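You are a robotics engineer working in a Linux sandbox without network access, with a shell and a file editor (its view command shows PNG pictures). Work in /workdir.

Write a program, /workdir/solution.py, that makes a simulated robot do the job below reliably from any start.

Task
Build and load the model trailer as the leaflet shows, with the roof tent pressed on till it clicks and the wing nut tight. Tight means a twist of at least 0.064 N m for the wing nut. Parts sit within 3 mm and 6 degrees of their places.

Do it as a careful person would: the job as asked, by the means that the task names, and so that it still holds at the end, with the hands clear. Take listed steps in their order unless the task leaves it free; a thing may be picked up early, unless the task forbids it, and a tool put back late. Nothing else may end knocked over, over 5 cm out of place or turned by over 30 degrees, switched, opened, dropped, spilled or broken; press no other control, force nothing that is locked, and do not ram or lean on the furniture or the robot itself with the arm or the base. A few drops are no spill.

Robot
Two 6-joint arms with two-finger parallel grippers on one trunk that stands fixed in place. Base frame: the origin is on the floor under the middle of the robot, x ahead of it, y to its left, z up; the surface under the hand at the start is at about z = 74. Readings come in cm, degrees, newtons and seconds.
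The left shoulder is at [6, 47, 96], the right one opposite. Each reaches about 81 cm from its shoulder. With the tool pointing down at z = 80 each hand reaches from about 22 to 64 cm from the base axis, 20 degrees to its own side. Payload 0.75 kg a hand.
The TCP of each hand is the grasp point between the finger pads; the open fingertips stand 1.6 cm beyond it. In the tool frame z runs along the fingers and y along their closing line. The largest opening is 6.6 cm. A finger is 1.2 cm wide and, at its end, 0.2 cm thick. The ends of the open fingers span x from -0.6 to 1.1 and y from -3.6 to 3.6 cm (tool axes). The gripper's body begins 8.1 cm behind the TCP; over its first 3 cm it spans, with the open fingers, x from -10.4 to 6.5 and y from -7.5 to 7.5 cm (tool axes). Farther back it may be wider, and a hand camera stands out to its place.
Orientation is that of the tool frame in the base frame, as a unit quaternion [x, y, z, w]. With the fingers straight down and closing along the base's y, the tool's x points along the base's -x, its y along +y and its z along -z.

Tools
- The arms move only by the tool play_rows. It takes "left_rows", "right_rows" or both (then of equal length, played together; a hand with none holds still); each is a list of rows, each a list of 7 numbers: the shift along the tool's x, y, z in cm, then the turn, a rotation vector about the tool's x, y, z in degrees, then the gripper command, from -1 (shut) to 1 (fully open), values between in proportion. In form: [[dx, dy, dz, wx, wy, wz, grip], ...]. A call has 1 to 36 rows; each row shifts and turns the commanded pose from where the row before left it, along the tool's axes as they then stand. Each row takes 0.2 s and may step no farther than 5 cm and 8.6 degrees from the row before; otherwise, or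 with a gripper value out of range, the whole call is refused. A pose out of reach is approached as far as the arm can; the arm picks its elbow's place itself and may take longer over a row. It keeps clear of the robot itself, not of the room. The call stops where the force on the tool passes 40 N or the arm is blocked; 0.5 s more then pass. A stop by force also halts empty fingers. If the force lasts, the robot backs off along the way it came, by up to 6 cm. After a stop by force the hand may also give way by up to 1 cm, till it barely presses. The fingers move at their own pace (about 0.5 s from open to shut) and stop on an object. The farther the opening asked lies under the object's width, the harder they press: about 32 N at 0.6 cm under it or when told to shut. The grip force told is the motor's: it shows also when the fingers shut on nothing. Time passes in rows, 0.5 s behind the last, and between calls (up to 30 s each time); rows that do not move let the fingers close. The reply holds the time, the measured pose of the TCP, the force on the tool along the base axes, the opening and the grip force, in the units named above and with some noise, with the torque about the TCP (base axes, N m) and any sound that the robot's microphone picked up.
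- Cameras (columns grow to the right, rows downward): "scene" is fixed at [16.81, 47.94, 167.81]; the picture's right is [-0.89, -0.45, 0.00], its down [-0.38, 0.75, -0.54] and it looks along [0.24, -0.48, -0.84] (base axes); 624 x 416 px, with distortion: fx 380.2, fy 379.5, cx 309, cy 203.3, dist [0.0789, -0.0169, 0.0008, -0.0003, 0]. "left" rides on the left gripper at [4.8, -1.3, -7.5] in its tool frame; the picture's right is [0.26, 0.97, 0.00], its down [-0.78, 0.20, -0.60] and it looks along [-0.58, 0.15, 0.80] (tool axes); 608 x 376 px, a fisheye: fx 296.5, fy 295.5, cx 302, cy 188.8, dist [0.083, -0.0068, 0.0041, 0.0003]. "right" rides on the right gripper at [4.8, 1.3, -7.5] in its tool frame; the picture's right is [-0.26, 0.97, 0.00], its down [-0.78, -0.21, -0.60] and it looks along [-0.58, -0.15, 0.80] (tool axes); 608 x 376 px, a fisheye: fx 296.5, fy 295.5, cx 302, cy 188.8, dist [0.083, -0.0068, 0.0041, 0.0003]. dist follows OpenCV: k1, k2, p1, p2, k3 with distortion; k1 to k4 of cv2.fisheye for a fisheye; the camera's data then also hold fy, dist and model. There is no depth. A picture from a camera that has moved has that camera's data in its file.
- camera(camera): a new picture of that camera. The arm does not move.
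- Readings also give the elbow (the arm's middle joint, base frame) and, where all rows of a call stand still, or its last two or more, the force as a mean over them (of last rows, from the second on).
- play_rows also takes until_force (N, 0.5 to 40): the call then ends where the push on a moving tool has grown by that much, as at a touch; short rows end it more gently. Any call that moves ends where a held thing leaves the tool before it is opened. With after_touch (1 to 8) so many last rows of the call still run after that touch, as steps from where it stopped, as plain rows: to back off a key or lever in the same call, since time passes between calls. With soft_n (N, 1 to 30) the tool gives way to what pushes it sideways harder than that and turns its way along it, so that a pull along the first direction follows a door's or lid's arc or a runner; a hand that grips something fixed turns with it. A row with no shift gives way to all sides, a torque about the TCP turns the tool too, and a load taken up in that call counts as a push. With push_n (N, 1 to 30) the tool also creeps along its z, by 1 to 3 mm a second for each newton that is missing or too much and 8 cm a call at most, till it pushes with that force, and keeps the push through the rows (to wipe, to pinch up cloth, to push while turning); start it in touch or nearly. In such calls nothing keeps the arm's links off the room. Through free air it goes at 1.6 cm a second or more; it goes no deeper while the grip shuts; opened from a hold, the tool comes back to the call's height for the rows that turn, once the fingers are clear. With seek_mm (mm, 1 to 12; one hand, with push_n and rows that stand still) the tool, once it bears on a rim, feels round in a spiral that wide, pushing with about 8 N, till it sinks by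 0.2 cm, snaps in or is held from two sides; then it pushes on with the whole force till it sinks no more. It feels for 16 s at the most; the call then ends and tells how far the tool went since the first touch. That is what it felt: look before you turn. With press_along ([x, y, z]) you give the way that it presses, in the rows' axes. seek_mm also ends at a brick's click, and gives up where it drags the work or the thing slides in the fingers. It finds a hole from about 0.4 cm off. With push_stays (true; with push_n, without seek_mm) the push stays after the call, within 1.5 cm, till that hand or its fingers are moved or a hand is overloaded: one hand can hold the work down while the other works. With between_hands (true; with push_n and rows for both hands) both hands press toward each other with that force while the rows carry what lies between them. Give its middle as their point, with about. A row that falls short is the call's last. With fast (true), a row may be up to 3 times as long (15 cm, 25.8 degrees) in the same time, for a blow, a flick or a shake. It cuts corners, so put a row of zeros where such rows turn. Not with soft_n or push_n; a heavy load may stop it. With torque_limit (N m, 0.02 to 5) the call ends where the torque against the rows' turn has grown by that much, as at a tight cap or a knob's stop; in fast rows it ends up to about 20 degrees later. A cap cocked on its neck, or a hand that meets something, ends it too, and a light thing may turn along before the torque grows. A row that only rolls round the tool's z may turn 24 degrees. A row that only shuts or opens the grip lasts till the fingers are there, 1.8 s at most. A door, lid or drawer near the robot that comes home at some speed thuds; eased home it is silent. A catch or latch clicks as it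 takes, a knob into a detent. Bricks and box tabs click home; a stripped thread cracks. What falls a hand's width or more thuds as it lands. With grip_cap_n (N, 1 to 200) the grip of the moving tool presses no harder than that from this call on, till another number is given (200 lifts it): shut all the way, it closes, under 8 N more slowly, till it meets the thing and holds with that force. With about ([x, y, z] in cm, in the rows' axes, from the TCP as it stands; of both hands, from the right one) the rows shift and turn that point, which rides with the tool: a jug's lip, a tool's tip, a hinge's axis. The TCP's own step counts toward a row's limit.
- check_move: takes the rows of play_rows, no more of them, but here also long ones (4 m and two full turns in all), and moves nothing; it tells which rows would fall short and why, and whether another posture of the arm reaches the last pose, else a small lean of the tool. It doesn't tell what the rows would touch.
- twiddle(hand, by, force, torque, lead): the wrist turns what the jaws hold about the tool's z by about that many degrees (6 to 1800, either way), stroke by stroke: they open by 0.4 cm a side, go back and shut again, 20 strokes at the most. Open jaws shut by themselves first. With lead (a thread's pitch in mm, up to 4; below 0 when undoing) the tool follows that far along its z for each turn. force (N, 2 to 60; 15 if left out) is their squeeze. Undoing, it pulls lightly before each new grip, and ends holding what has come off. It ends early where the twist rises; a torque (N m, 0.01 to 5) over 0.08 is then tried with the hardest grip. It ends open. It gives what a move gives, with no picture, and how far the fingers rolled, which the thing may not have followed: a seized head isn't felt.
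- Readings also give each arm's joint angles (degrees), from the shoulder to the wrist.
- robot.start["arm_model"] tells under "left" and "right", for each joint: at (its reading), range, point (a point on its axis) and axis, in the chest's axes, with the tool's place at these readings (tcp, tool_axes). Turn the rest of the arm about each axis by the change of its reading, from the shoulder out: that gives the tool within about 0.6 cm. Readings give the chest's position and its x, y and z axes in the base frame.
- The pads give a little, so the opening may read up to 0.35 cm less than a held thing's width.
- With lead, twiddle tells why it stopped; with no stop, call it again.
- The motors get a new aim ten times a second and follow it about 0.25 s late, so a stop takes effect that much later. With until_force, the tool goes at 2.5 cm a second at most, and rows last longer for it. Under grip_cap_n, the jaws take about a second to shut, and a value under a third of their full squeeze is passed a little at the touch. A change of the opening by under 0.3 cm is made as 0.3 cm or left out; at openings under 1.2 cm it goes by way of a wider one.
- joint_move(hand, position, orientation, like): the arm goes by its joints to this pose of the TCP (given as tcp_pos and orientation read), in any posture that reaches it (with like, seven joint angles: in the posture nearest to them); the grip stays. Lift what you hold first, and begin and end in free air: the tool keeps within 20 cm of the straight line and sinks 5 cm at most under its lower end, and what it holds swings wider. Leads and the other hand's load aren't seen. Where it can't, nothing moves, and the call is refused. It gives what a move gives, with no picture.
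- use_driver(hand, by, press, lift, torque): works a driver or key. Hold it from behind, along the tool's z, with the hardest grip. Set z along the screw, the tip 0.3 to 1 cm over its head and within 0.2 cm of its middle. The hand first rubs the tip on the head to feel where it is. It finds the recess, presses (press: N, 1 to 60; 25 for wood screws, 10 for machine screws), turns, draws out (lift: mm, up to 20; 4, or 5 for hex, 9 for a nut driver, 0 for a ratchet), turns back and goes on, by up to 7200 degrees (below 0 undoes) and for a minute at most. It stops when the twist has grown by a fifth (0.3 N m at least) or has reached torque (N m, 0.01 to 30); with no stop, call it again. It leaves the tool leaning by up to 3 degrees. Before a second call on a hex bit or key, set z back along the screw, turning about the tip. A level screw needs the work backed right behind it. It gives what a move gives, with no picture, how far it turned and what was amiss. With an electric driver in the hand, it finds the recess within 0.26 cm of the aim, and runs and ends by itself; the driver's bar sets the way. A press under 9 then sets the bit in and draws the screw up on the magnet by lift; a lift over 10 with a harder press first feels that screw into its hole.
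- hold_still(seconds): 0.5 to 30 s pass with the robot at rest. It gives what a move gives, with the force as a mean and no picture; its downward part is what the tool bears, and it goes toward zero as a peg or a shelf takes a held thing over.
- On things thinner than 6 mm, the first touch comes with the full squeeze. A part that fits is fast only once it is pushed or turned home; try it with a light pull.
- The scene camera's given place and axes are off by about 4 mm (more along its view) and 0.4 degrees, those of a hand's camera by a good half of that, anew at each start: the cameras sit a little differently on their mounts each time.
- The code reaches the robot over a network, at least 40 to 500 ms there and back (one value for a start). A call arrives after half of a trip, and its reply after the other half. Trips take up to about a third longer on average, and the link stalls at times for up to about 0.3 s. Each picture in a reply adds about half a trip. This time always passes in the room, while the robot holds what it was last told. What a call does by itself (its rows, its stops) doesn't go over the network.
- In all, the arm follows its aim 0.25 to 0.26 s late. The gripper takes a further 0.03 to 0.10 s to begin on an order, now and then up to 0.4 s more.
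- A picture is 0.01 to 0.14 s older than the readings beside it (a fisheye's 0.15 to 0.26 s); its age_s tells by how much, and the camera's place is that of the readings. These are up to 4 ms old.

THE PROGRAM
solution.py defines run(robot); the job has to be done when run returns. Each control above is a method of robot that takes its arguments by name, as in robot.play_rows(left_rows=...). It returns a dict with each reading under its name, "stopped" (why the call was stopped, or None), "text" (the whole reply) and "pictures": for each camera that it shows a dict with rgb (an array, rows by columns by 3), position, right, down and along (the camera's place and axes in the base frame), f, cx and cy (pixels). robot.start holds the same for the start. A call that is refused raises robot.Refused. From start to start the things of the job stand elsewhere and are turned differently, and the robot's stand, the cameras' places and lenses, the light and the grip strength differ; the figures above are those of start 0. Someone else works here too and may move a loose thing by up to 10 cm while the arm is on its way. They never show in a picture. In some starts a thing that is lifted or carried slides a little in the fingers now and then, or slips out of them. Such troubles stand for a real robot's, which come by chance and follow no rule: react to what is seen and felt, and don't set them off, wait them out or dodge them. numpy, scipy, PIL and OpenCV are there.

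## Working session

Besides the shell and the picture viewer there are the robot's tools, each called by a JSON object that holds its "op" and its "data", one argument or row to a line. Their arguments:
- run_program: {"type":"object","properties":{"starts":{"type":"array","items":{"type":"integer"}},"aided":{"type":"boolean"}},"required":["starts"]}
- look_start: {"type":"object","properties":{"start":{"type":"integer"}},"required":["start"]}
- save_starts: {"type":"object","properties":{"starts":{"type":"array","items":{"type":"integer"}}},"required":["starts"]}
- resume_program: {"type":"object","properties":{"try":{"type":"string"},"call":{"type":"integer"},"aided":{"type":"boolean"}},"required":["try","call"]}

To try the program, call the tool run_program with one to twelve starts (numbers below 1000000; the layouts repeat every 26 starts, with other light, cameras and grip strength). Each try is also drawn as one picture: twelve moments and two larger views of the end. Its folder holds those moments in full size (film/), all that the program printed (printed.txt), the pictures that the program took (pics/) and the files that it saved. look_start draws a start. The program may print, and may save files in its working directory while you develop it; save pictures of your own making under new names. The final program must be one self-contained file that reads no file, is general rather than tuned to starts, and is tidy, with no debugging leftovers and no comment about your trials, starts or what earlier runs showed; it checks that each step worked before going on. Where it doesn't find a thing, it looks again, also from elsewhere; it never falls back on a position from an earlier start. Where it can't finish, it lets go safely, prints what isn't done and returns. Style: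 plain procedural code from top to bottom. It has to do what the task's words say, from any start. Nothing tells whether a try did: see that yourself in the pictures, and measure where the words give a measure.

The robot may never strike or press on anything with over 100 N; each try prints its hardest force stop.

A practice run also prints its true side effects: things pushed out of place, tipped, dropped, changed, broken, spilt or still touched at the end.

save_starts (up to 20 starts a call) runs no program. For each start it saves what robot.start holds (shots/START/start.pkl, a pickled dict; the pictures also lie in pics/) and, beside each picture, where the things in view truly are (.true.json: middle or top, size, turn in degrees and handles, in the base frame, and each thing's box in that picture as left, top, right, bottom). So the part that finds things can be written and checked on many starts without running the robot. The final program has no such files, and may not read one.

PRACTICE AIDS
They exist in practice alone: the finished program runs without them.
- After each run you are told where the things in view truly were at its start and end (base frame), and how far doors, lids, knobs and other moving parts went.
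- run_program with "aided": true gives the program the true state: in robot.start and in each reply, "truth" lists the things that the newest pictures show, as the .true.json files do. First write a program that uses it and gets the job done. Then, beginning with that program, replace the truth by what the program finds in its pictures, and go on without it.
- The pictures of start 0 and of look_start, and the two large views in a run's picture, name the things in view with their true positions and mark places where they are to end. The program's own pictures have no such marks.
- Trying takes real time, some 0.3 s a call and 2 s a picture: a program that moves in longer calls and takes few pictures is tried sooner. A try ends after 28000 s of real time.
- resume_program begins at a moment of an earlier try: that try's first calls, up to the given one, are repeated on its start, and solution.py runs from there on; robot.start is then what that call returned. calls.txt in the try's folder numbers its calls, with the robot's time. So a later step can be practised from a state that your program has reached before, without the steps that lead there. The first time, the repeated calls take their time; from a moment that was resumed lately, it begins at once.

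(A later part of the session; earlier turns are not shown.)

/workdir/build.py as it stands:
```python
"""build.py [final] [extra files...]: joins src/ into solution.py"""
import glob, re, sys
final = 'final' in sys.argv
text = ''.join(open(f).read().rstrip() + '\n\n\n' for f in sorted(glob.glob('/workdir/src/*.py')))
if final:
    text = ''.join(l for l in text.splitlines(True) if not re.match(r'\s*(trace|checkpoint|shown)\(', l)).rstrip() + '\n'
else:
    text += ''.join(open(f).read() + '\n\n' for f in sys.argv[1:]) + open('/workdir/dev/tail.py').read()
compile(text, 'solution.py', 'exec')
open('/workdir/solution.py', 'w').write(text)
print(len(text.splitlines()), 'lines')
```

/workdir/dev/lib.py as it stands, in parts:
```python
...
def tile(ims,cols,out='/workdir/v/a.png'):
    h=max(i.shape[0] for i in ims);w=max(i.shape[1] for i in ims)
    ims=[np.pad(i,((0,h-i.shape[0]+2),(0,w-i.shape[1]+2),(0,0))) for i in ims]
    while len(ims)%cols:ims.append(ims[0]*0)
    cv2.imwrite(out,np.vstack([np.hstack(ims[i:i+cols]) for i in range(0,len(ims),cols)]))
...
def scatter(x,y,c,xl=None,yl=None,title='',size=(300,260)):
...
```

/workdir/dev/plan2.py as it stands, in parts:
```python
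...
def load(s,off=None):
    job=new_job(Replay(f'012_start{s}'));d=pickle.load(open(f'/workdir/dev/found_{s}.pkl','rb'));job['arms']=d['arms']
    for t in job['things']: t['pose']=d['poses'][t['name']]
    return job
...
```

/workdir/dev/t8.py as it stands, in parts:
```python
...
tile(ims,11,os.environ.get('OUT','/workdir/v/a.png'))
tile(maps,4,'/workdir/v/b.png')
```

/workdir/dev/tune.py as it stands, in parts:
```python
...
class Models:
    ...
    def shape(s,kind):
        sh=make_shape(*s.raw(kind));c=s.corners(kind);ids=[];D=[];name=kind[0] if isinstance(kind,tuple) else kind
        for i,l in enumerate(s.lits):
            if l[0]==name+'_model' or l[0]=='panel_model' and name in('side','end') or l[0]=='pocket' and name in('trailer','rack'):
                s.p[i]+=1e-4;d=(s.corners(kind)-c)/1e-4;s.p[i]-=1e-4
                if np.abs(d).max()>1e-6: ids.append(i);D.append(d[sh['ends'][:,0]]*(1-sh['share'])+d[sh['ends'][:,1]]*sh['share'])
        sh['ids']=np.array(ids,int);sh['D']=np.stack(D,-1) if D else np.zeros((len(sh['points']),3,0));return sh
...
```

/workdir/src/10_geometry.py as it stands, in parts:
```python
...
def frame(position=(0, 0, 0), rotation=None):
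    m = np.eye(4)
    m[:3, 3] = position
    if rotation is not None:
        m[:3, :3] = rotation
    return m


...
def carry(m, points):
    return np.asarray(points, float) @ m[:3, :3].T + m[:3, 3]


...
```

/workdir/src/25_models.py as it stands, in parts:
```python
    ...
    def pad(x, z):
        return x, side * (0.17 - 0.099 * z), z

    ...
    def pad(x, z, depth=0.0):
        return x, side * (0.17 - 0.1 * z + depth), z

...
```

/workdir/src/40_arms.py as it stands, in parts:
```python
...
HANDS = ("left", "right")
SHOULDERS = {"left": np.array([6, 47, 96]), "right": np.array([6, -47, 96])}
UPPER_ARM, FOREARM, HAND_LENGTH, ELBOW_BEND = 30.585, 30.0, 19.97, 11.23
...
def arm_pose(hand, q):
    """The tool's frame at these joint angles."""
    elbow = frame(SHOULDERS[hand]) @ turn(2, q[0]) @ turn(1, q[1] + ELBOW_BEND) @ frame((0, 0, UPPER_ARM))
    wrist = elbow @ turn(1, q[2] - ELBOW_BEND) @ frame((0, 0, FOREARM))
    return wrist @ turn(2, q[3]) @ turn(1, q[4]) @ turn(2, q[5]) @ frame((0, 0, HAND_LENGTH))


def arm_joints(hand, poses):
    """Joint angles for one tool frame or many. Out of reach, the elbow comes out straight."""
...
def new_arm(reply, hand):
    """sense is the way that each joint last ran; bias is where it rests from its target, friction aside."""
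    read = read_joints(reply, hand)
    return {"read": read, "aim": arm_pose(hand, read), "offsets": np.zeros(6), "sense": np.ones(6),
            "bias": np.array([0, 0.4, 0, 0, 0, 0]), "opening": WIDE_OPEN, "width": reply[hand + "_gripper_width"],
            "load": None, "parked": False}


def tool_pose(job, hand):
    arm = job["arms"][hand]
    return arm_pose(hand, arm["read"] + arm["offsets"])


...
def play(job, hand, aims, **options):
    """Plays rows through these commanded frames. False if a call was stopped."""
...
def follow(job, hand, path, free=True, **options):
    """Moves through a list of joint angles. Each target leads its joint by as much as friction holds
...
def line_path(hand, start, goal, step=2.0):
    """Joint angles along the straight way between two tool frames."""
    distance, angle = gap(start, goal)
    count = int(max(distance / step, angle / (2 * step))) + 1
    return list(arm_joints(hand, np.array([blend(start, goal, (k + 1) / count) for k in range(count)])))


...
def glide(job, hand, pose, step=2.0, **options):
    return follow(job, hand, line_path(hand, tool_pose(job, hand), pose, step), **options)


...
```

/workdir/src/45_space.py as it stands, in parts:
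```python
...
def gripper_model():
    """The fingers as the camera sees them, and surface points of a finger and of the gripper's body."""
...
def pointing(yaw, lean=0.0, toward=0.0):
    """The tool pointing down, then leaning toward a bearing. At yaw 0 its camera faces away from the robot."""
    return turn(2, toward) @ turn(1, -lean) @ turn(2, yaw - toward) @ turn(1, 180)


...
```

```bash
cd /workdir; for s in 2 18; do echo == $s; grep -e " T " -e MOVE -e LOST -e NOTE -e seated -e "trailer " runs/014_start$s/trace.txt | grep -v -e sighting -e survey | sed -e 's/  */ /g; s/the right tool went since the first touch/went/' | cut -c1-170 | head -75; done
```

```text
== 2
[87] MOVE side right 0.00
[98] trailer 0.81 224.51 [ 0.03 0.06 0.06 0.21 0.07 -0. ]
[100] trailer 0.77 211.64 [ 0.01 0.03 0.03 0.21 -0.07 0. ]
[103] T 0 ready [ 0.1 -0.08 1.28 0.11 0.14 0.13]
[104] T 0 touch [ 0.18 -0.15 1.16 -0.26 -0.23 -0.08] [8.8, 7.6, 3.8]
[105] NOTE play_rows ['went: [-0.32, -0.48, -1.13]', 'stopped in row 2 (right hand): it sank and bears again, or is held from two sides; the commanded pose is now the mea
[105] T 0 SEEK [-0.14 0.09 0.06 -1.46 -2.41 0.93] [4.2, 3.2, 4.7] 7.30 stopped in row 2 (right hand): it sank and bears again, or is held from two sides; the commanded po
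[106] T 0 still [-0.13 0.09 0.06 -1.46 -2.42 0.93] [5.1, 3.8, 1.7]
[107] T 0 lifted [-0.06 -0.17 1.86 -0.62 -0.02 0.39]
[108] trailer 0.71 198.22 [-0.11 -0.13 -0.01 -0.07 0.06 0.78]
[111] T 1 ready [-0.01 -0.1 1.25 0.26 0.05 0.04]
[112] T 1 touch [ 0.08 -0.06 1.05 -0.12 0.09 0.5 ] [-9.0, -9.5, 5.3]
[113] T 1 SEEK [-0.02 -0.16 0.62 -0.37 -0.19 6.07] [-13.5, -9.7, 9.5] 17.10 chest axes: [[1.0, 0.0, 0.0003], [0.0, 1.0, 0.0001], [-0.0003, -0.0001, 1.0]]
[114] T 1 still [-0.01 -0.18 0.63 -0.41 -0.22 6.16] [-11.7, -8.9, 11.1]
[115] T 1 lifted [-0.12 0.27 0.66 0.72 0.34 1.23]
[116] trailer 0.74 181.83 [-0.33 -0.1 0. -0.09 0.08 2.35]
[119] T 2 ready [-0.33 0.2 0.8 0.9 0.82 -0.13]
[120] T 2 touch [-0.13 -0.03 0.85 0.21 0.24 0.15] [6.8, 8.3, -2.2]
[121] T 2 SEEK [-0.14 0.18 -0.13 -3.17 -2.21 -1.03] [11.7, 14.0, 8.5] 18.60 chest axes: [[1.0, 0.0, 0.0], [0.0, 1.0, -0.0002], [0.0, 0.0002, 1.0]]
[122] T 2 still [-0.15 0.19 -0.13 -3.16 -2.21 -1.03] [10.9, 13.3, 6.9]
[123] T 2 lifted [-1.31 0.08 2.15 0.75 0.66 -2.09]
[124] trailer 0.81 213.71 [-0.59 -0.88 0.01 0.04 0.01 -0.93]
[127] T 3 ready [ 0.33 -0.33 1.71 -0.69 -0.23 -0.19]
[128] T 3 touch [ 0.34 -0.07 1.03 -0.03 -0.38 -0.53] [-6.0, -6.1, 4.8]
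[129] NOTE play_rows ['went: [-0.25, -0.61, -1.11]', 'stopped in row 2 (right hand): it sank and bears again, or is held from two sides; the commanded pose is now the mea
[129] T 3 SEEK [-0.3 0.21 -0.11 0.44 0.44 0.52] [5.5, 5.5, 5.0] 7.80 stopped in row 2 (right hand): it sank and bears again, or is held from two sides; the commanded pose
[130] T 3 still [-0.29 0.2 -0.11 0.37 0.37 0.52] [5.7, 5.8, 4.1]
[131] T 3 lifted [ 1.41 0.47 2.56 -1.48 -1.07 1.33]
[132] trailer 0.80 233.42 [ 0.15 0.12 -0. -0.04 -0.06 0. ]
[135] T 4 ready [ 0.29 0.1 1.56 -0.3 -0.32 0.24]
[136] T 4 touch [ 0.46 -0.37 1.17 -1.01 -1.09 -0.18] [-0.6, 1.2, 6.2]
[137] NOTE play_rows ['went: [-0.25, -0.23, -0.54]', 'stopped in row 2 (right hand): it sank and bears again, or is held from two sides; the commanded pose is now the mea
[137] T 4 SEEK [ 0.27 -0.13 0.6 -1.02 -1.39 0.69] [6.0, 5.3, 4.6] 12.60 stopped in row 2 (right hand): it sank and bears again, or is held from two sides; the commanded p
[138] T 4 still [ 0.27 -0.13 0.6 -1.04 -1.4 0.79] [5.1, 4.6, 4.2]
[139] T 4 lifted [ 0.35 -0.2 1.53 -0.61 -0.62 0.07]
[140] trailer 0.74 201.93 [ 0.05 0.06 0. 0.07 -0.06 -0.34]
[143] T 5 ready [ 0.07 0.22 1.39 -0.09 -0.1 -0.34]
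[144] T 5 touch [ 0.16 0.1 1.1 -0.38 -0.18 -0.1 ] [0.9, 1.4, 2.8]
[145] T 5 SEEK [-0.66 0.62 -0.15 -0.61 -1.16 5.63] [6.7, 14.4, 7.3] 17.90 chest axes: [[1.0, 0.0, 0.0001], [0.0, 1.0, -0.0002], [-0.0001, 0.0002, 1.0]]
[146] T 5 still [-0.67 0.63 -0.15 -0.65 -1.18 5.72] [6.8, 15.2, 7.2]
[147] T 5 lifted [-1.35 0.32 0.41 1.55 1.9 2.62]
[148] trailer 0.71 167.69 [-0.34 -0.96 0.01 0.02 0.12 4.43]
[151] T 6 ready [-0.99 -0.73 1.27 -0.06 0.04 -1.76]
[152] T 6 touch [-0.82 -0.72 1.1 -0.42 -0.09 -1.25] [-0.1, -1.6, 6.0]
[153] T 6 SEEK [-1.79 -0.99 1.04 -1.08 -0.9 -0.07] [6.1, 6.8, 9.7] 15.60 chest axes: [[1.0, 0.0, 0.0001], [0.0, 1.0, -0.0001], [-0.0001, 0.0001, 1.0]]
[154] T 6 still [-1.8 -0.99 1.04 -1.07 -0.89 -0.18] [7.5, 7.0, 10.6]
[155] T 6 lifted [ 1.1 0.67 1.74 -0.06 -0.14 -0.31]
[156] trailer 0.84 255.65 [ 0.09 -0.74 0.02 -0.01 -0.1 -0.37]
[159] T 7 ready [ 0.08 -0.1 1.32 0.18 0.03 -0.32]
[160] T 7 touch [ 0.19 -0.59 1.11 -0.49 -0.32 -0.1 ] [-3.0, -3.0, 3.6]
[161] T 7 SEEK [ 1.39 -0.61 1.05 -1.41 -0.69 -0.46] [-5.6, -5.5, 8.4] 16.90 chest axes: [[1.0, 0.0, 0.0001], [0.0, 1.0, 0.0], [-0.0001, 0.0, 1.0]]
[162] T 7 still [ 1.4 -0.62 1.05 -1.43 -0.7 -0.46] [-5.9, -6.1, 8.5]
[163] T 7 lifted [ 0.97 -0.06 1.4 -0.12 -0.84 1.04]
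[164] trailer 0.77 213.18 [-0.03 -0. -0.03 -0.01 0.01 0.02]
[167] T 8 ready [0.09 0.05 1.22 0.11 0.06 0.42]
[168] T 8 touch [ 0.14 -0.05 1.12 -0.2 -0.06 -0.05] [1.1, 1.9, 2.6]
[169] T 8 SEEK [-0.34 0.82 -0.01 -2.36 -1.53 2.32] [12.1, 12.7, 8.8] 13.20 chest axes: [[1.0, 0.0, 0.0], [0.0, 1.0, -0.0002], [0.0, 0.0002, 1.0]]
[170] T 8 still [-0.34 0.83 -0.01 -2.37 -1.54 2.33] [11.5, 11.3, 9.6]
[171] T 8 lifted [-0.87 0.48 1.65 1.31 1.21 -1.27]
[172] trailer 0.74 191.97 [-1.19 -0.52 -0.07 0.04 -0.24 2.05]
[175] T 9 ready [-0.03 0.3 1.36 -0.07 -0.14 -0.13]
[176] T 9 touch [-0.05 0.25 1.21 -0.27 -0.24 0.11] [0.8, 0.2, 11.2]
[177] NOTE play_rows ['went: [0.2, 0.16, -1.13]', 'stopped in row 2 (right hand): it sank and bears again, or is held from two sides; the commanded pose is now the measur
[177] T 9 SEEK [ 0.06 0.04 0.07 -0.5 -0.04 -0.02] [3.4, 2.7, 3.2] 9.20 stopped in row 2 (right hand): it sank and bears again, or is held from two sides; the commanded po
[178] T 9 still [ 0.07 0.03 0.07 -0.57 0.01 0.05] [4.0, 2.7, 2.6]
[183] trailer 0.77 320.42 [-0. 0.04 0.02 -0.22 0.39 0.06]
[183] seated? 0.11 0.04 0.08 [-0.03 0.09 0.06 0.09 0.11 0.12]
[183] MOVE hoop right 0.00
[194] trailer 0.84 506.50 [-0.13 -0.04 0.06 0.1 0.06 0.09]
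[197] trailer 0.87 400.74 [-0.02 -0. 0.03 0.13 0. 0.12]
[199] T 0 ready [ 0.02 -0.05 1.35 0.01 0.12 0.03]
[200] T 0 touch [ 0.16 0.2 1.12 0.34 -0.61 0.3 ] [6.0, 4.5, 10.5]
[201] NOTE play_rows ['went: [0.53, 0.26, -1.02]', 'stopped in row 2 (right hand): it sank and bears again, or is held from two sides; the commanded pose is now the measu
[201] T 0 SEEK [ 0.82 0.44 0.09 0.76 -1.27 0.56] [4.3, 3.7, 5.6] 10.70 stopped in row 2 (right hand): it sank and bears again, or is held from two sides; the commanded po
[202] T 0 still [ 0.81 0.45 0.09 0.77 -1.27 0.58] [4.0, 3.0, 2.1]
== 18
[87] MOVE side right 0.00
[98] trailer 0.81 283.36 [-0.03 0.02 0.01 0.15 0.13 -0.02]
[101] trailer 0.77 257.37 [ 0.01 -0.02 -0.01 0.18 -0.15 -0. ]
[104] T 0 ready [ 0.08 -0.08 1.32 -0.07 -0.07 0.11]
[105] T 0 touch [-0. -0.01 0.68 -0.01 -0.15 -0. ] [1.2, 0.1, 1.9]
[106] T 0 down [-0.02 0.01 0.11 0.01 -0.14 0. ] [-3.8, -1.8, 6.9]
[107] T 0 lifted [-0.12 0.14 1.2 0.63 0.38 -0.25]
[108] trailer 0.77 257.38 [-0.02 -0.01 -0.01 -0. -0.04 0.09]
[110] T 1 ready [-0.05 -0.32 1.35 0.07 -0.04 -0.03]
[111] T 1 touch [-0.01 -0.47 1.22 -0.35 -0.3 0.13] [-2.1, -0.6, 8.2]
[112] T 1 SEEK [-0.65 -0.2 1.21 -0.84 -0.5 -1.02] [-5.9, -6.9, 8.0] 17.00 chest axes: [[1.0, 0.0, 0.0001], [0.0, 1.0, 0.0], [-0.0001, 0.0, 1.0]]
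[113] T 1 still [-0.64 -0.19 1.21 -0.81 -0.49 -1. ] [-5.3, -6.8, 7.0]
[114] T 1 lifted [-0.01 0.09 1.03 0.16 0.52 -0.45]
[115] trailer 0.77 262.82 [-0.01 -0. 0.04 0.05 -0.04 -0.11]
[118] T 2 ready [ 0.12 0.11 1.22 -0.01 0.31 0.73]
[119] T 2 touch [-0.05 0.06 0.27 0.12 0.3 0.29] [2.1, -1.7, 2.2]
[120] T 2 down [-0. 0.04 0.07 -0.05 0.03 0.23] [3.1, 0.6, 15.6]
[121] T 2 lifted [-0.08 0.19 0.62 0.73 0.46 -0.02]
[122] trailer 0.75 247.18 [-0.17 0. -0.02 -0.05 0.08 -0. ]
[125] T 3 ready [ 0.17 -0.13 1.15 0.32 0.06 0.12]
[126] T 3 touch [ 0.21 -0.32 1.16 -0.16 -0.09 0.67] [-3.0, -4.6, 12.0]
[127] NOTE play_rows ['went: [-0.38, -0.11, -1.1]', 'stopped in row 2 (right hand): it sank and bears again, or is held from two sides; the commanded pose is now the meas
[127] T 3 SEEK [ 0.13 0.02 0.06 -1.16 -0.73 -0.25] [3.5, 2.5, 3.5] 7.60 stopped in row 2 (right hand): it sank and bears again, or is held from two sides; the commanded p
[128] T 3 still [ 0.12 0.02 0.07 -1.16 -0.72 -0.25] [4.1, 2.9, 1.8]
[129] T 3 lifted [-0.24 -0.57 2.33 -1.12 -0.78 -0.43]
[130] trailer 0.82 272.57 [-0.01 0.09 0.01 -0.09 0.07 -0.34]
[133] T 4 ready [-0.01 -0.13 1.46 -0.1 -0.28 -0.14]
[134] T 4 touch [-0. -0.03 0.73 -0.21 -0.28 0.09] [1.0, 0.2, 2.6]
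[135] T 4 down [ 0.01 -0.05 0.14 0.13 -0.05 0.19] [-9.3, -6.6, 4.2]
[136] T 4 lifted [-0.07 0.03 1.29 0.41 0.2 -0.13]
[137] trailer 0.76 251.49 [ 0.01 -0.01 -0.03 0.16 -0.09 0.08]
[139] T 5 ready [ 0.33 0.04 1.39 -0.18 -0.13 0.05]
[140] T 5 touch [ 0.35 -0.03 1.21 -0.46 -0.32 0.04] [-0.2, -0.7, 7.0]
[141] NOTE play_rows ['went: [-0.18, -0.64, -1.12]', 'stopped in row 2 (right hand): it sank and bears again, or is held from two sides; the commanded pose is now the mea
[141] T 5 SEEK [-0.31 0.11 0.08 -0.87 -0.38 0.62] [3.7, 2.1, 2.8] 10.50 stopped in row 2 (right hand): it sank and bears again, or is held from two sides; the commanded p
[142] T 5 still [-0.3 0.13 0.08 -0.88 -0.4 0.63] [5.5, 3.1, 1.7]
[143] T 5 lifted [ 0.12 0.21 1.6 0.21 -0.02 0.27]
[144] trailer 0.78 273.14 [-0.12 -0.11 0.01 -0.11 0.08 0.78]
[147] T 6 ready [ 0.12 0.08 1.27 -0.04 0.15 0.14]
[148] T 6 touch [-0.03 -0.06 0.77 -0.15 -0.39 -0.16] [0.4, 1.1, 1.1]
[149] T 6 down [-0. -0.07 0.13 -0.01 -0.27 -0.12] [-0.2, -1.0, 5.1]
[150] T 6 lifted [-0.13 0.08 1.35 0.37 -0.04 -0.28]
[151] trailer 0.77 251.07 [ 0.03 -0.01 0.01 0.16 -0.15 -0.04]
[153] T 7 ready [ 0.19 0.17 1.35 -0.11 0.05 -0.17]
[154] T 7 touch [ 0.37 -0.15 1.2 -0.76 -0.39 0.01] [3.7, 2.9, 10.5]
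[155] NOTE play_rows ['went: [-0.24, -0.59, -1.12]', 'stopped in row 2 (right hand): it sank and bears again, or is held from two sides; the commanded pose is now the mea
[155] T 7 SEEK [-0.21 0.13 0.09 -0.82 -0.8 0.85] [4.2, 3.0, 3.7] 10.50 stopped in row 2 (right hand): it sank and bears again, or is held from two sides; the commanded po
[156] T 7 still [-0.21 0.14 0.09 -0.84 -0.81 0.85] [4.0, 2.9, 2.4]
[157] T 7 lifted [-0.07 -0.06 1.72 -0.23 0.08 0.13]
[158] trailer 0.79 255.81 [-0.11 -0.07 -0.02 -0.17 0.07 0.58]
[161] T 8 ready [-0.05 -0.05 1.35 0.01 0.18 -0.11]
[162] T 8 touch [ 0.04 -0.2 1.16 -0.41 -0.21 0.33] [-3.1, -2.8, 7.1]
[163] NOTE play_rows ['went: [-0.23, -0.13, -1.1]', 'stopped in row 2 (right hand): it sank and bears again, or is held from two sides; the commanded pose is now the meas
[163] T 8 SEEK [-0.01 0.02 0.09 -0.55 -1.76 -0.47] [4.2, 3.3, 3.3] 6.30 stopped in row 2 (right hand): it sank and bears again, or is held from two sides; the commanded p
[164] T 8 still [-0.01 0.02 0.1 -0.63 -1.77 -0.45] [3.4, 3.3, 1.9]
[165] T 8 lifted [-0.11 0.06 1.54 0.18 -0.05 -0.22]
[166] trailer 0.76 252.69 [ 0.01 -0.04 0.01 0.07 -0.02 -0.06]
[168] T 9 ready [-0.31 0.14 1.32 -0.12 0.01 0.1 ]
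[169] T 9 touch [-0.19 -0.06 1.29 -0.64 -0.32 0.4 ] [1.1, 0.6, 6.1]
[170] NOTE play_rows ['went: [-0.03, 0.25, -1.19]', 'stopped in row 2 (right hand): it sank and bears again, or is held from two sides; the commanded pose is now the meas
[170] T 9 SEEK [ 0.01 -0.06 0.06 -0.34 0.44 -0.23] [3.8, 1.3, 4.7] 9.10 stopped in row 2 (right hand): it sank and bears again, or is held from two sides; the commanded p
[171] T 9 still [ 0.01 -0.05 0.06 -0.32 0.45 -0.22] [3.6, 1.9, 2.7]
[176] trailer 0.76 310.49 [ 0.02 0.09 -0.03 -0.16 0.07 0. ]
[176] seated? 0.03 -0.01 0.05 [-0.02 0. 0.02 -0.19 -0.18 0.12]
[176] MOVE hoop right 0.00
[187] trailer 0.85 595.85 [-0.1 -0.01 0.09 0.13 0.17 0.12]
[190] trailer 0.89 529.09 [ 0.02 -0.02 0. 0.02 -0.11 -0.02]
[193] T 0 ready [-0.08 -0.05 1.4 0.04 0.22 0.02]
[194] T 0 touch [-0.24 -0.12 1.16 -0.14 0.64 0.07] [2.1, 0.0, 5.6]
[195] T 0 SEEK [-0.13 -0.77 0.16 -0.07 0.43 -1.83] [-13.6, -3.9, 10.3] 17.20 chest axes: [[1.0, 0.0, 0.0004], [0.0, 1.0, 0.0], [-0.0004, 0.0, 1.0]]
[196] T 0 still [-0.13 -0.76 0.16 -0.06 0.42 -1.74] [-12.6, -5.4, 9.9]
[197] T 0 lifted [ 0.04 0.24 0.44 0.22 -0.82 -0.27]
[198] trailer 0.91 461.62 [-0.07 -0.51 0. -0.18 0.06 -3.82]
[201] T 1 ready [ 0.46 -0.18 0.92 0.4 -0.77 -0.25]
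[202] T 1 touch [ 0.25 -0.47 0.86 0.02 0.05 0.6 ] [7.4, 2.7, -1.1]
```

```bash
cd /workdir; cat > dev/x_joint.py <<'EOF'
def run(robot):
    job = {"robot": robot, "reply": robot.start, "arms": {h: new_arm(robot.start, h) for h in HANDS}}
    hand = "right"
    arm = job["arms"][hand]
    out = []
    def go(label, target, rows=2):
        start = arm_joints(hand, arm["aim"])
        play(job, hand, [arm_pose(hand, start + (target - start) * min(1, (k + 1) / max(1, rows - 1))) for k in range(rows)])
        out.append((label, target.copy(), arm["read"].copy(), job["reply"]["time"], job["reply"][hand + "_wrist_force"]))
    follow(job, "left", line_path("left", tool_pose(job, "left"), frame((32, 42, 100)) @ pointing(0)))
    pose = frame((47, -16, 90)) @ pointing(0)
    glide(job, hand, pose)
    base = arm_joints(hand, arm["aim"])
    for _ in range(6):
        go("edge", base, 1)
    # band of each joint
    centre = np.zeros(6)
    errs = []
    for sign in (1, -1, 1, -1):
        go("band", base + sign * np.array([1, 1.5, 1.5, 1.5, 1.5, 1.5]) * (1, 1, -1, 1, 1, 1), 4)
        go("band", arm_joints(hand, arm["aim"]), 1)
        errs.append(arm["read"] - arm_joints(hand, arm["aim"]))
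    centre = np.mean(errs, 0)
    for _ in range(6):
        go("centred", arm["read"] - centre, 1)
    for j, step in ((1, 0.3), (2, 0.15), (4, 0.1), (3, 0.1), (0, 0.05), (5, 0.15)):
        target = arm["read"] - centre
        for sign, count in ((1, 7), (-1, 11), (1, 9)):
            for _ in range(count):
                target = target + sign * step * np.eye(6)[j]
                go(f"ramp {j}", target, 1)
    for _ in range(8):
        target = arm["read"] - centre
        go("hold", target, 1)
        go("drop", target + (0, 1.4, 0, 0, 0, 0), 3)
        go("rise", target - (0, 0.8, 0, 0, 0, 0), 3)
    _pickle.dump((out, centre), open("joint.pkl", "wb"))
EOF
python3 build.py dev/x_joint.py; cat > dev/body.py <<'EOF'
from lib import *
R=[e for f in _g.glob('/workdir/runs/014_*/body.pkl') for e in pickle.load(open(f,'rb'))]
import collections
print(len(R));print(R[0][1][:600])
def feats(p):
    w=p[:3,3]-HAND_LENGTH*p[:3,2];s=SHOULDERS['right'][:2].astype(float);d=w[:2]-s;t=np.clip(-s@d/(d@d),0,1)
    return np.linalg.norm(s+t*d),np.linalg.norm(w[:2]),np.linalg.norm(carry(p,skin_)[:,:2],axis=1).min(),w[2]
skin_=gripper_model()['body']
F=np.array([feats(p) for p,t in R]);bad=np.array(['body' in t for p,t in R]);print(bad.sum(),collections.Counter(t[:50] for p,t in R if 'body' not in t).most_common(4))
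tile([scatter(F[:,0],F[:,2],bad*2-1,title='gripper dist vs forearm dist',size=(500,400)),scatter(F[:,1],F[:,0],bad*2-1,title='forearm dist vs wrist dist',size=(500,400)),scatter(F[:,0],F[:,3],bad*2-1,title='wrist z vs forearm dist',size=(500,400))],3)
for k in range(3): print(k,'bad max',np.sort(F[bad,k])[-5:],'good min',np.sort(F[~bad,k])[:5])
EOF
cd dev; python3 body.py
```

```text
1991 linesTraceback (most recent call last):
  File "/workdir/dev/body.py", line 2, in <module>
    R=[e for f in _g.glob('/workdir/runs/014_*/body.pkl') for e in pickle.load(open(f,'rb'))]
                  ^^
NameError: name '_g' is not defined
```

{"op": "run_program", "data": {
  "starts": [2,18]
}}

```text
start 2: the program ran to its end; ended at 177 s after 208 calls; force stops 0; side effects: none; picture: runs/015_start2/film.png
truly, at the start (base frame, cm): model water tank middle [66.5, 32.2, 75.9], turned -159.0 degrees; model cool box middle [57.0, 27.7, 76.6], turned -90.0 degrees; model tool chest middle [57.0, 20.4, 76.4], turned -90.0 degrees; model gas bottle middle [30.0, 23.3, 77.1], turned 99.0 degrees; model fuel can middle [32.1, 41.8, 76.2], turned 117.0 degrees; model mudguard middle [41.5, 32.7, 76.0], turned -90.0 degrees; long side panel middle [33.5, 9.2, 77.0], turned -90.0 degrees; short end panel middle [38.0, -29.3, 77.0], turned -90.0 degrees; rack hoop middle [47.8, -27.3, 79.8], turned -90.0 degrees; model fuel can middle [49.0, 28.9, 77.1], turned -90.0 degrees; model mudguard middle [31.7, 33.0, 75.6], turned -2.0 degrees; long side panel middle [33.5, -11.8, 77.0], turned -90.0 degrees; short end panel middle [33.0, -29.3, 77.0], turned -90.0 degrees; rack hoop middle [43.0, -27.3, 79.8], turned -90.0 degrees; roof rack middle [56.5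, -30.8, 77.6], turned -90.0 degrees; trailer spare wheel middle [40.5, 22.7, 76.1], turned -90.0 degrees
truly, at the end (base frame, cm): model water tank middle [66.5, 32.2, 75.9], turned -159.0 degrees; model cool box middle [57.0, 27.7, 76.6], turned -90.0 degrees; model tool chest middle [57.0, 20.4, 76.4], turned -90.0 degrees; model gas bottle middle [30.0, 23.3, 77.1], turned 99.0 degrees; model fuel can middle [32.1, 41.8, 76.2], turned 117.0 degrees; model mudguard middle [41.5, 32.7, 76.0], turned -90.0 degrees; long side panel middle [33.5, 9.2, 77.0], turned -90.0 degrees; short end panel middle [38.0, -29.3, 77.0], turned -90.0 degrees; rack hoop middle [47.8, -27.3, 79.8], turned -90.0 degrees; model fuel can middle [49.0, 28.9, 77.1], turned -90.0 degrees; model mudguard middle [31.7, 33.0, 75.6], turned -2.0 degrees; long side panel middle [33.5, -11.8, 77.0], turned -90.0 degrees; short end panel middle [33.0, -29.3, 77.0], turned -90.0 degrees; rack hoop middle [43.0, -27.3, 79.8], turned -90.0 degrees; roof rack middle [56.5, -30.8, 77.6], turned -90.0 degrees; trailer spare wheel middle [40.5, 22.7, 76.1], turned -90.0 degrees
began 07:17:53
ended 07:20:40 calls 208 real 167 in robot 166 cpu 2

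start 18: the program ran to its end; ended at 223 s after 208 calls; force stops 0; side effects: none; picture: runs/015_start18/film.png
truly, at the start (base frame, cm): model water tank middle [62.0, 25.2, 76.8], turned -90.0 degrees; model cool box middle [71.8, 20.8, 75.7], turned 151.0 degrees; model tool chest middle [62.0, 10.4, 76.4], turned -90.0 degrees; model gas bottle middle [45.6, 32.0, 76.2], turned -44.0 degrees; model fuel can middle [51.6, 29.1, 77.1], turned 42.0 degrees; model mudguard middle [46.5, 22.7, 76.0], turned -90.0 degrees; long side panel middle [38.5, -0.8, 77.0], turned -90.0 degrees; short end panel middle [43.0, -39.3, 77.0], turned -90.0 degrees; rack hoop middle [52.8, -37.3, 79.8], turned -90.0 degrees; model fuel can middle [54.0, 18.9, 77.1], turned -90.0 degrees; model mudguard middle [36.7, 21.7, 75.6], turned 156.0 degrees; long side panel middle [38.5, -21.8, 77.0], turned -90.0 degrees; short end panel middle [38.0, -39.3, 77.0], turned -90.0 degrees; rack hoop middle [48.0, -37.3, 79.8], turned -90.0 degrees; roof rack middle [61.5, -40.8, 77.6], turned -90.0 degrees; trailer spare wheel middle [45.5, 12.7, 76.1], turned -90.0 degrees
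truly, at the end (base frame, cm): model water tank middle [62.0, 25.2, 76.8], turned -90.0 degrees; model cool box middle [71.8, 20.8, 75.7], turned 151.0 degrees; model tool chest middle [62.0, 10.4, 76.4], turned -90.0 degrees; model gas bottle middle [45.6, 32.0, 76.2], turned -44.0 degrees; model fuel can middle [51.6, 29.1, 77.1], turned 42.0 degrees; model mudguard middle [46.5, 22.7, 76.0], turned -90.0 degrees; long side panel middle [38.5, -0.8, 77.0], turned -90.0 degrees; short end panel middle [43.0, -39.3, 77.0], turned -90.0 degrees; rack hoop middle [52.8, -37.3, 79.8], turned -90.0 degrees; model fuel can middle [54.0, 18.9, 77.1], turned -90.0 degrees; model mudguard middle [36.7, 21.7, 75.6], turned 156.0 degrees; long side panel middle [38.5, -21.8, 77.0], turned -90.0 degrees; short end panel middle [38.0, -39.3, 77.0], turned -90.0 degrees; rack hoop middle [48.0, -37.3, 79.8], turned -90.0 degrees; roof rack middle [61.5, -40.8, 77.6], turned -90.0 degrees; trailer spare wheel middle [45.5, 12.7, 76.1], turned -90.0 degrees
began 07:17:56
ended 07:21:16 calls 208 real 200 in robot 199 cpu 2
```

```bash
cd /workdir/dev; sed -i 's/_g.glob/__import__("glob").glob/' body.py; python3 body.py; cat > jx.py <<'EOF'
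from lib import *
ims=[]
for s in (2,18):
    out,centre=pickle.load(open(f'/workdir/runs/015_start{s}/joint.pkl','rb'));print('centre',centre)
    last=None
    for l,T,q,t,F in out:
        if l in('edge','band','centred','hold','drop','rise') and last is not None and (s==2 or l in('drop',)): print(l,'moved',q-last,'err',q-T-centre,'tcp',arm_pose('right',q)[:3,3]-arm_pose('right',last)[:3,3])
        last=q
    for j in range(6):
        E=[(T[j],q[j]-centre[j]) for l,T,q,t,F in out if l==f'ramp {j}'];E=np.array(E)-E[0][0]
        ims.append(scatter(np.r_[0:len(E),0:len(E)],np.r_[E[:,0],E[:,1]],np.repeat([1,-1],len(E)),title=f'J{j+1}',yl=(E.min()-.1,E.max()+.1)))
tile(ims,6,'/workdir/v/b.png')
EOF
python3 jx.py | sed -e 's/  */ /g'
```

```text
199
every row is in reach
21 [('every row is in reach', 150), ('right hand would fall short: row 1 (row 1: joint 6', 28)]
0 bad max [19.49 19.51 20.65 23.99 24.77] good min [ 9.43 10.31 10.42 10.95 11.51]
1 bad max [19.64 20.47 20.65 23.99 24.77] good min [ 9.43 11.24 13.09 13.25 13.35]
2 bad max [13.58 13.96 14.81 16.21 17.46] good min [4.11 6.09 6.72 6.99 7.32]
centre [-0.03 0.5 -0.07 0.45 0.22 -0.07]
edge moved [ 0. 0.01 -0.02 0. -0.02 0. ] err [ 0.15 -0.84 0.17 -0.03 0.49 0.28] tcp [0.01 0.01 0. ]
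edge moved [ 0. 0.02 -0.06 0. 0.03 0. ] err [ 0.15 -0.82 0.11 -0.03 0.52 0.28] tcp [0.01 0.01 0.01]
edge moved [ 0. 0.01 -0.02 0. -0.02 0. ] err [ 0.15 -0.81 0.09 -0.03 0.5 0.28] tcp [0.01 0.01 0. ]
edge moved [-0.01 0. -0.01 -0. -0.01 0. ] err [ 0.15 -0.8 0.09 -0.03 0.49 0.28] tcp [ 0.01 -0. 0. ]
edge moved [-0.01 0. -0. -0.01 -0. 0. ] err [ 0.14 -0.8 0.08 -0.04 0.49 0.28] tcp [ 0.01 -0.01 0. ]
band moved [ 0.86 1.3 -1.1 1.29 0.79 1.3 ] err [-0. -1. 0.48 -0.25 -0.22 0.08] tcp [-0.66 1.02 -0.6 ]
band moved [ 0.01 -0.01 -0.01 0. -0. 0. ] err [ 0.01 -1.01 0.47 -0.25 -0.22 0.08] tcp [-0. 0.01 0.01]
band moved [-1.92 -0.83 1.71 -2.71 -2.38 -2.8 ] err [ 0.09 1.16 -0.82 0.05 0.4 0.28] tcp [ 1.68 -2.04 -0.13]
band moved [ 0.01 -0.03 0.03 0. -0.01 0. ] err [ 0.1 1.13 -0.79 0.05 0.39 0.28] tcp [-0.01 -0. 0.01]
band moved [ 1.8 0.93 -1.53 2.9 2.11 2.2 ] err [-0.1 -0.93 0.68 -0.05 -0.5 -0.52] tcp [-1.66 2.01 -0.05]
band moved [ 0. 0.02 -0.1 0. 0.09 0. ] err [-0.1 -0.91 0.58 -0.05 -0.41 -0.52] tcp [0.01 0.01 0.03]
band moved [-1.9 -1.25 2.02 -2.7 -2.31 -2.3 ] err [-0. 0.84 -0.4 0.25 0.28 0.18] tcp [ 1.57 -2.1 0.09]
band moved [-0. -0.05 0.14 -0. -0.04 0. ] err [-0. 0.78 -0.26 0.25 0.24 0.17] tcp [-0.04 -0.03 -0.02]
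centred moved [-0. -0.04 0.19 -0. -0.34 0. ] err [-0. -0.04 0.19 -0. -0.34 0. ] tcp [ 0.03 0.02 -0.06]
centred moved [-0. -0.01 -0.01 -0. 0.1 0. ] err [-0. -0.01 -0.01 -0. 0.1 0. ] tcp [-0.02 -0.02 0.01]
centred moved [ 0. -0. 0.01 0. -0.09 0. ] err [ 0. -0. 0.01 0. -0.09 0. ] tcp [ 0.02 0.02 -0. ]
centred moved [-0.01 -0.03 0.03 -0. -0.05 0. ] err [-0.01 -0.03 0.03 -0. -0.05 0. ] tcp [ 0.01 -0. 0.01]
centred moved [0. 0. 0. 0. 0. 0.] err [ 0. 0. 0. 0. -0. 0.] tcp [0. 0. 0.]
centred moved [ 0.01 0. -0.01 0. -0.01 0. ] err [ 0.01 0. -0.01 0. -0.01 0. ] tcp [-0. 0.01 0. ]
hold moved [-0.01 -0.01 -0.13 -0. 0.16 0. ] err [-0.01 -0.01 -0.13 -0. 0.16 0. ] tcp [0.01 0. 0.08]
drop moved [ 0.01 0.6 0.05 0. -0.34 0. ] err [ 0. -0.82 -0.08 0. -0.18 0. ] tcp [ 0.01 0.02 -0.56]
rise moved [-0.02 -0.84 0.32 0.19 -0.17 -0.1 ] err [-0.02 0.55 0.23 0.19 -0.35 -0.1 ] tcp [-0.02 0.04 0.59]
hold moved [ 0.01 -0.01 -0.01 0. -0.1 0. ] err [ 0.01 -0.01 -0.01 0. -0.1 0. ] tcp [0.03 0.03 0.01]
drop moved [ 0.03 0.72 -0.01 -0.09 -0.12 0. ] err [ 0.03 -0.68 -0.02 -0.09 -0.23 0. ] tcp [-0.03 -0.03 -0.64]
rise moved [-0.03 -0.23 -0.3 0.19 0.32 -0.1 ] err [ 0.01 1.28 -0.32 0.1 0.09 -0.1 ] tcp [0.03 0.07 0.36]
hold moved [ 0.03 -0.02 0.02 -0.09 -0.32 0. ] err [ 0.03 -0.02 0.02 -0.09 -0.32 0. ] tcp [0.09 0.06 0.01]
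drop moved [ 0.01 0.82 -0.01 0. 0.03 0. ] err [ 0.04 -0.6 0.01 -0.09 -0.29 0. ] tcp [-0.1 -0.06 -0.73]
rise moved [-0.14 -0.62 0.01 0.18 0.11 -0.2 ] err [-0.1 0.98 0.01 0.1 -0.18 -0.2 ] tcp [ 0.07 -0.03 0.55]
hold moved [-0.01 -0. 0.09 -0. -0.31 0. ] err [-0.01 -0. 0.09 -0. -0.31 0. ] tcp [ 0.06 0.03 -0.04]
drop moved [ 0.03 0.77 -0.08 -0.09 0.18 0.1 ] err [ 0.02 -0.64 0.01 -0.09 -0.13 0.1 ] tcp [-0.1 -0.08 -0.65]
rise moved [-0.14 -0.5 0. 0.12 -0.09 -0.3 ] err [-0.13 1.06 0.01 0.03 -0.22 -0.2 ] tcp [ 0.13 -0.01 0.45]
hold moved [-0.01 -0.01 0.03 -0. -0.37 0. ] err [-0.01 -0.01 0.03 -0. -0.37 0. ] tcp [ 0.1 0.06 -0. ]
drop moved [-0.03 0.64 0.01 -0.01 -0.01 0. ] err [-0.04 -0.77 0.03 -0.02 -0.38 0. ] tcp [-0.05 -0.08 -0.58]
rise moved [ 0.03 -0.37 -0.05 0.11 0.14 0. ] err [-0.02 1.05 -0.02 0.09 -0.24 0. ] tcp [-0.01 0.07 0.36]
hold moved [-0.01 -0.06 0.05 -0. -0.33 0.1 ] err [-0.01 -0.06 0.05 -0. -0.33 0.1 ] tcp [0.08 0.05 0.03]
drop moved [ 0.01 0.71 -0.02 0. 0.08 0. ] err [ 0. -0.75 0.03 0. -0.25 0.1 ] tcp [-0.1 -0.06 -0.63]
rise moved [-0.02 -0.24 -0.11 -0.01 0.21 0. ] err [-0.02 1.22 -0.08 -0.01 -0.05 0.1 ] tcp [ 0.03 -0.01 0.27]
hold moved [ 0.03 -0.03 -0.02 -0.09 -0.1 0. ] err [ 0.03 -0.03 -0.02 -0.09 -0.1 0. ] tcp [0.04 0.03 0.04]
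drop moved [ 0.01 0.53 0. 0.01 -0.11 0. ] err [ 0.05 -0.9 -0.02 -0.08 -0.22 0. ] tcp [-0.04 -0.01 -0.48]
rise moved [-0.04 -0.42 0.02 0.19 -0.22 -0.1 ] err [ 0.01 0.88 -0. 0.1 -0.44 -0.1 ] tcp [0.09 0.1 0.37]
hold moved [ 0. -0.07 0.08 0. -0.38 0. ] err [ 0. -0.07 0.08 0. -0.38 0. ] tcp [0.08 0.06 0.02]
drop moved [0. 0.75 0.03 0. 0.04 0. ] err [ 0.01 -0.71 0.11 0. -0.34 0. ] tcp [-0.12 -0.08 -0.69]
rise moved [-0.01 -0.06 -0.61 -0.1 0.48 0. ] err [-0.01 1.42 -0.5 -0.1 0.14 0. ] tcp [0.15 0.05 0.36]
centre [-0.11 0.48 -0.26 0.3 0.31 -0.22]
drop moved [-0. 0.58 -0. -0. -0.24 0. ] err [-0. -0.82 -0. -0. -0.24 0.1 ] tcp [ 0.02 0.01 -0.52]
drop moved [ 0.02 0.46 -0.02 0.01 -0.2 0. ] err [ 0.02 -0.99 -0. 0.01 -0.21 0.1 ] tcp [ 0.01 0.03 -0.4 ]
drop moved [ 0.02 0.57 0.01 0.01 -0.12 0. ] err [ 0.02 -0.87 -0.01 0.01 -0.12 0.1 ] tcp [-0.04 -0. -0.52]
drop moved [-0.01 0.59 -0.03 -0. 0.18 0. ] err [-0.01 -0.83 -0. -0. -0.09 0.1 ] tcp [-0.09 -0.08 -0.52]
drop moved [ 0.02 0.84 -0.06 0.01 0.13 0. ] err [ 0.03 -0.6 -0.02 0.01 -0.12 0.1 ] tcp [-0.11 -0.06 -0.73]
drop moved [ 0.02 0.51 0.03 0.01 -0.08 0. ] err [ 0.03 -0.91 0.07 -0.03 -0.22 0. ] tcp [-0.06 -0.02 -0.48]
drop moved [0.01 0.53 0.01 0. 0.24 0. ] err [ 0.02 -0.89 0.06 0.01 -0.05 0. ] tcp [-0.14 -0.09 -0.48]
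drop moved [ 0. 0.58 -0.01 0. 0.15 0. ] err [-0. -0.9 0.08 -0. -0.02 0. ] tcp [-0.1 -0.07 -0.52]
```

```bash
cd /workdir/v; python3 -c "
import cv2,numpy as np
a=cv2.imread('a.png');b=cv2.imread('b.png');w=max(a.shape[1],b.shape[1])
cv2.imwrite('c.png',np.vstack([np.pad(i,((0,0),(0,w-i.shape[1]),(0,0))) for i in (a,b)]))"
```

```text
(no output)
```

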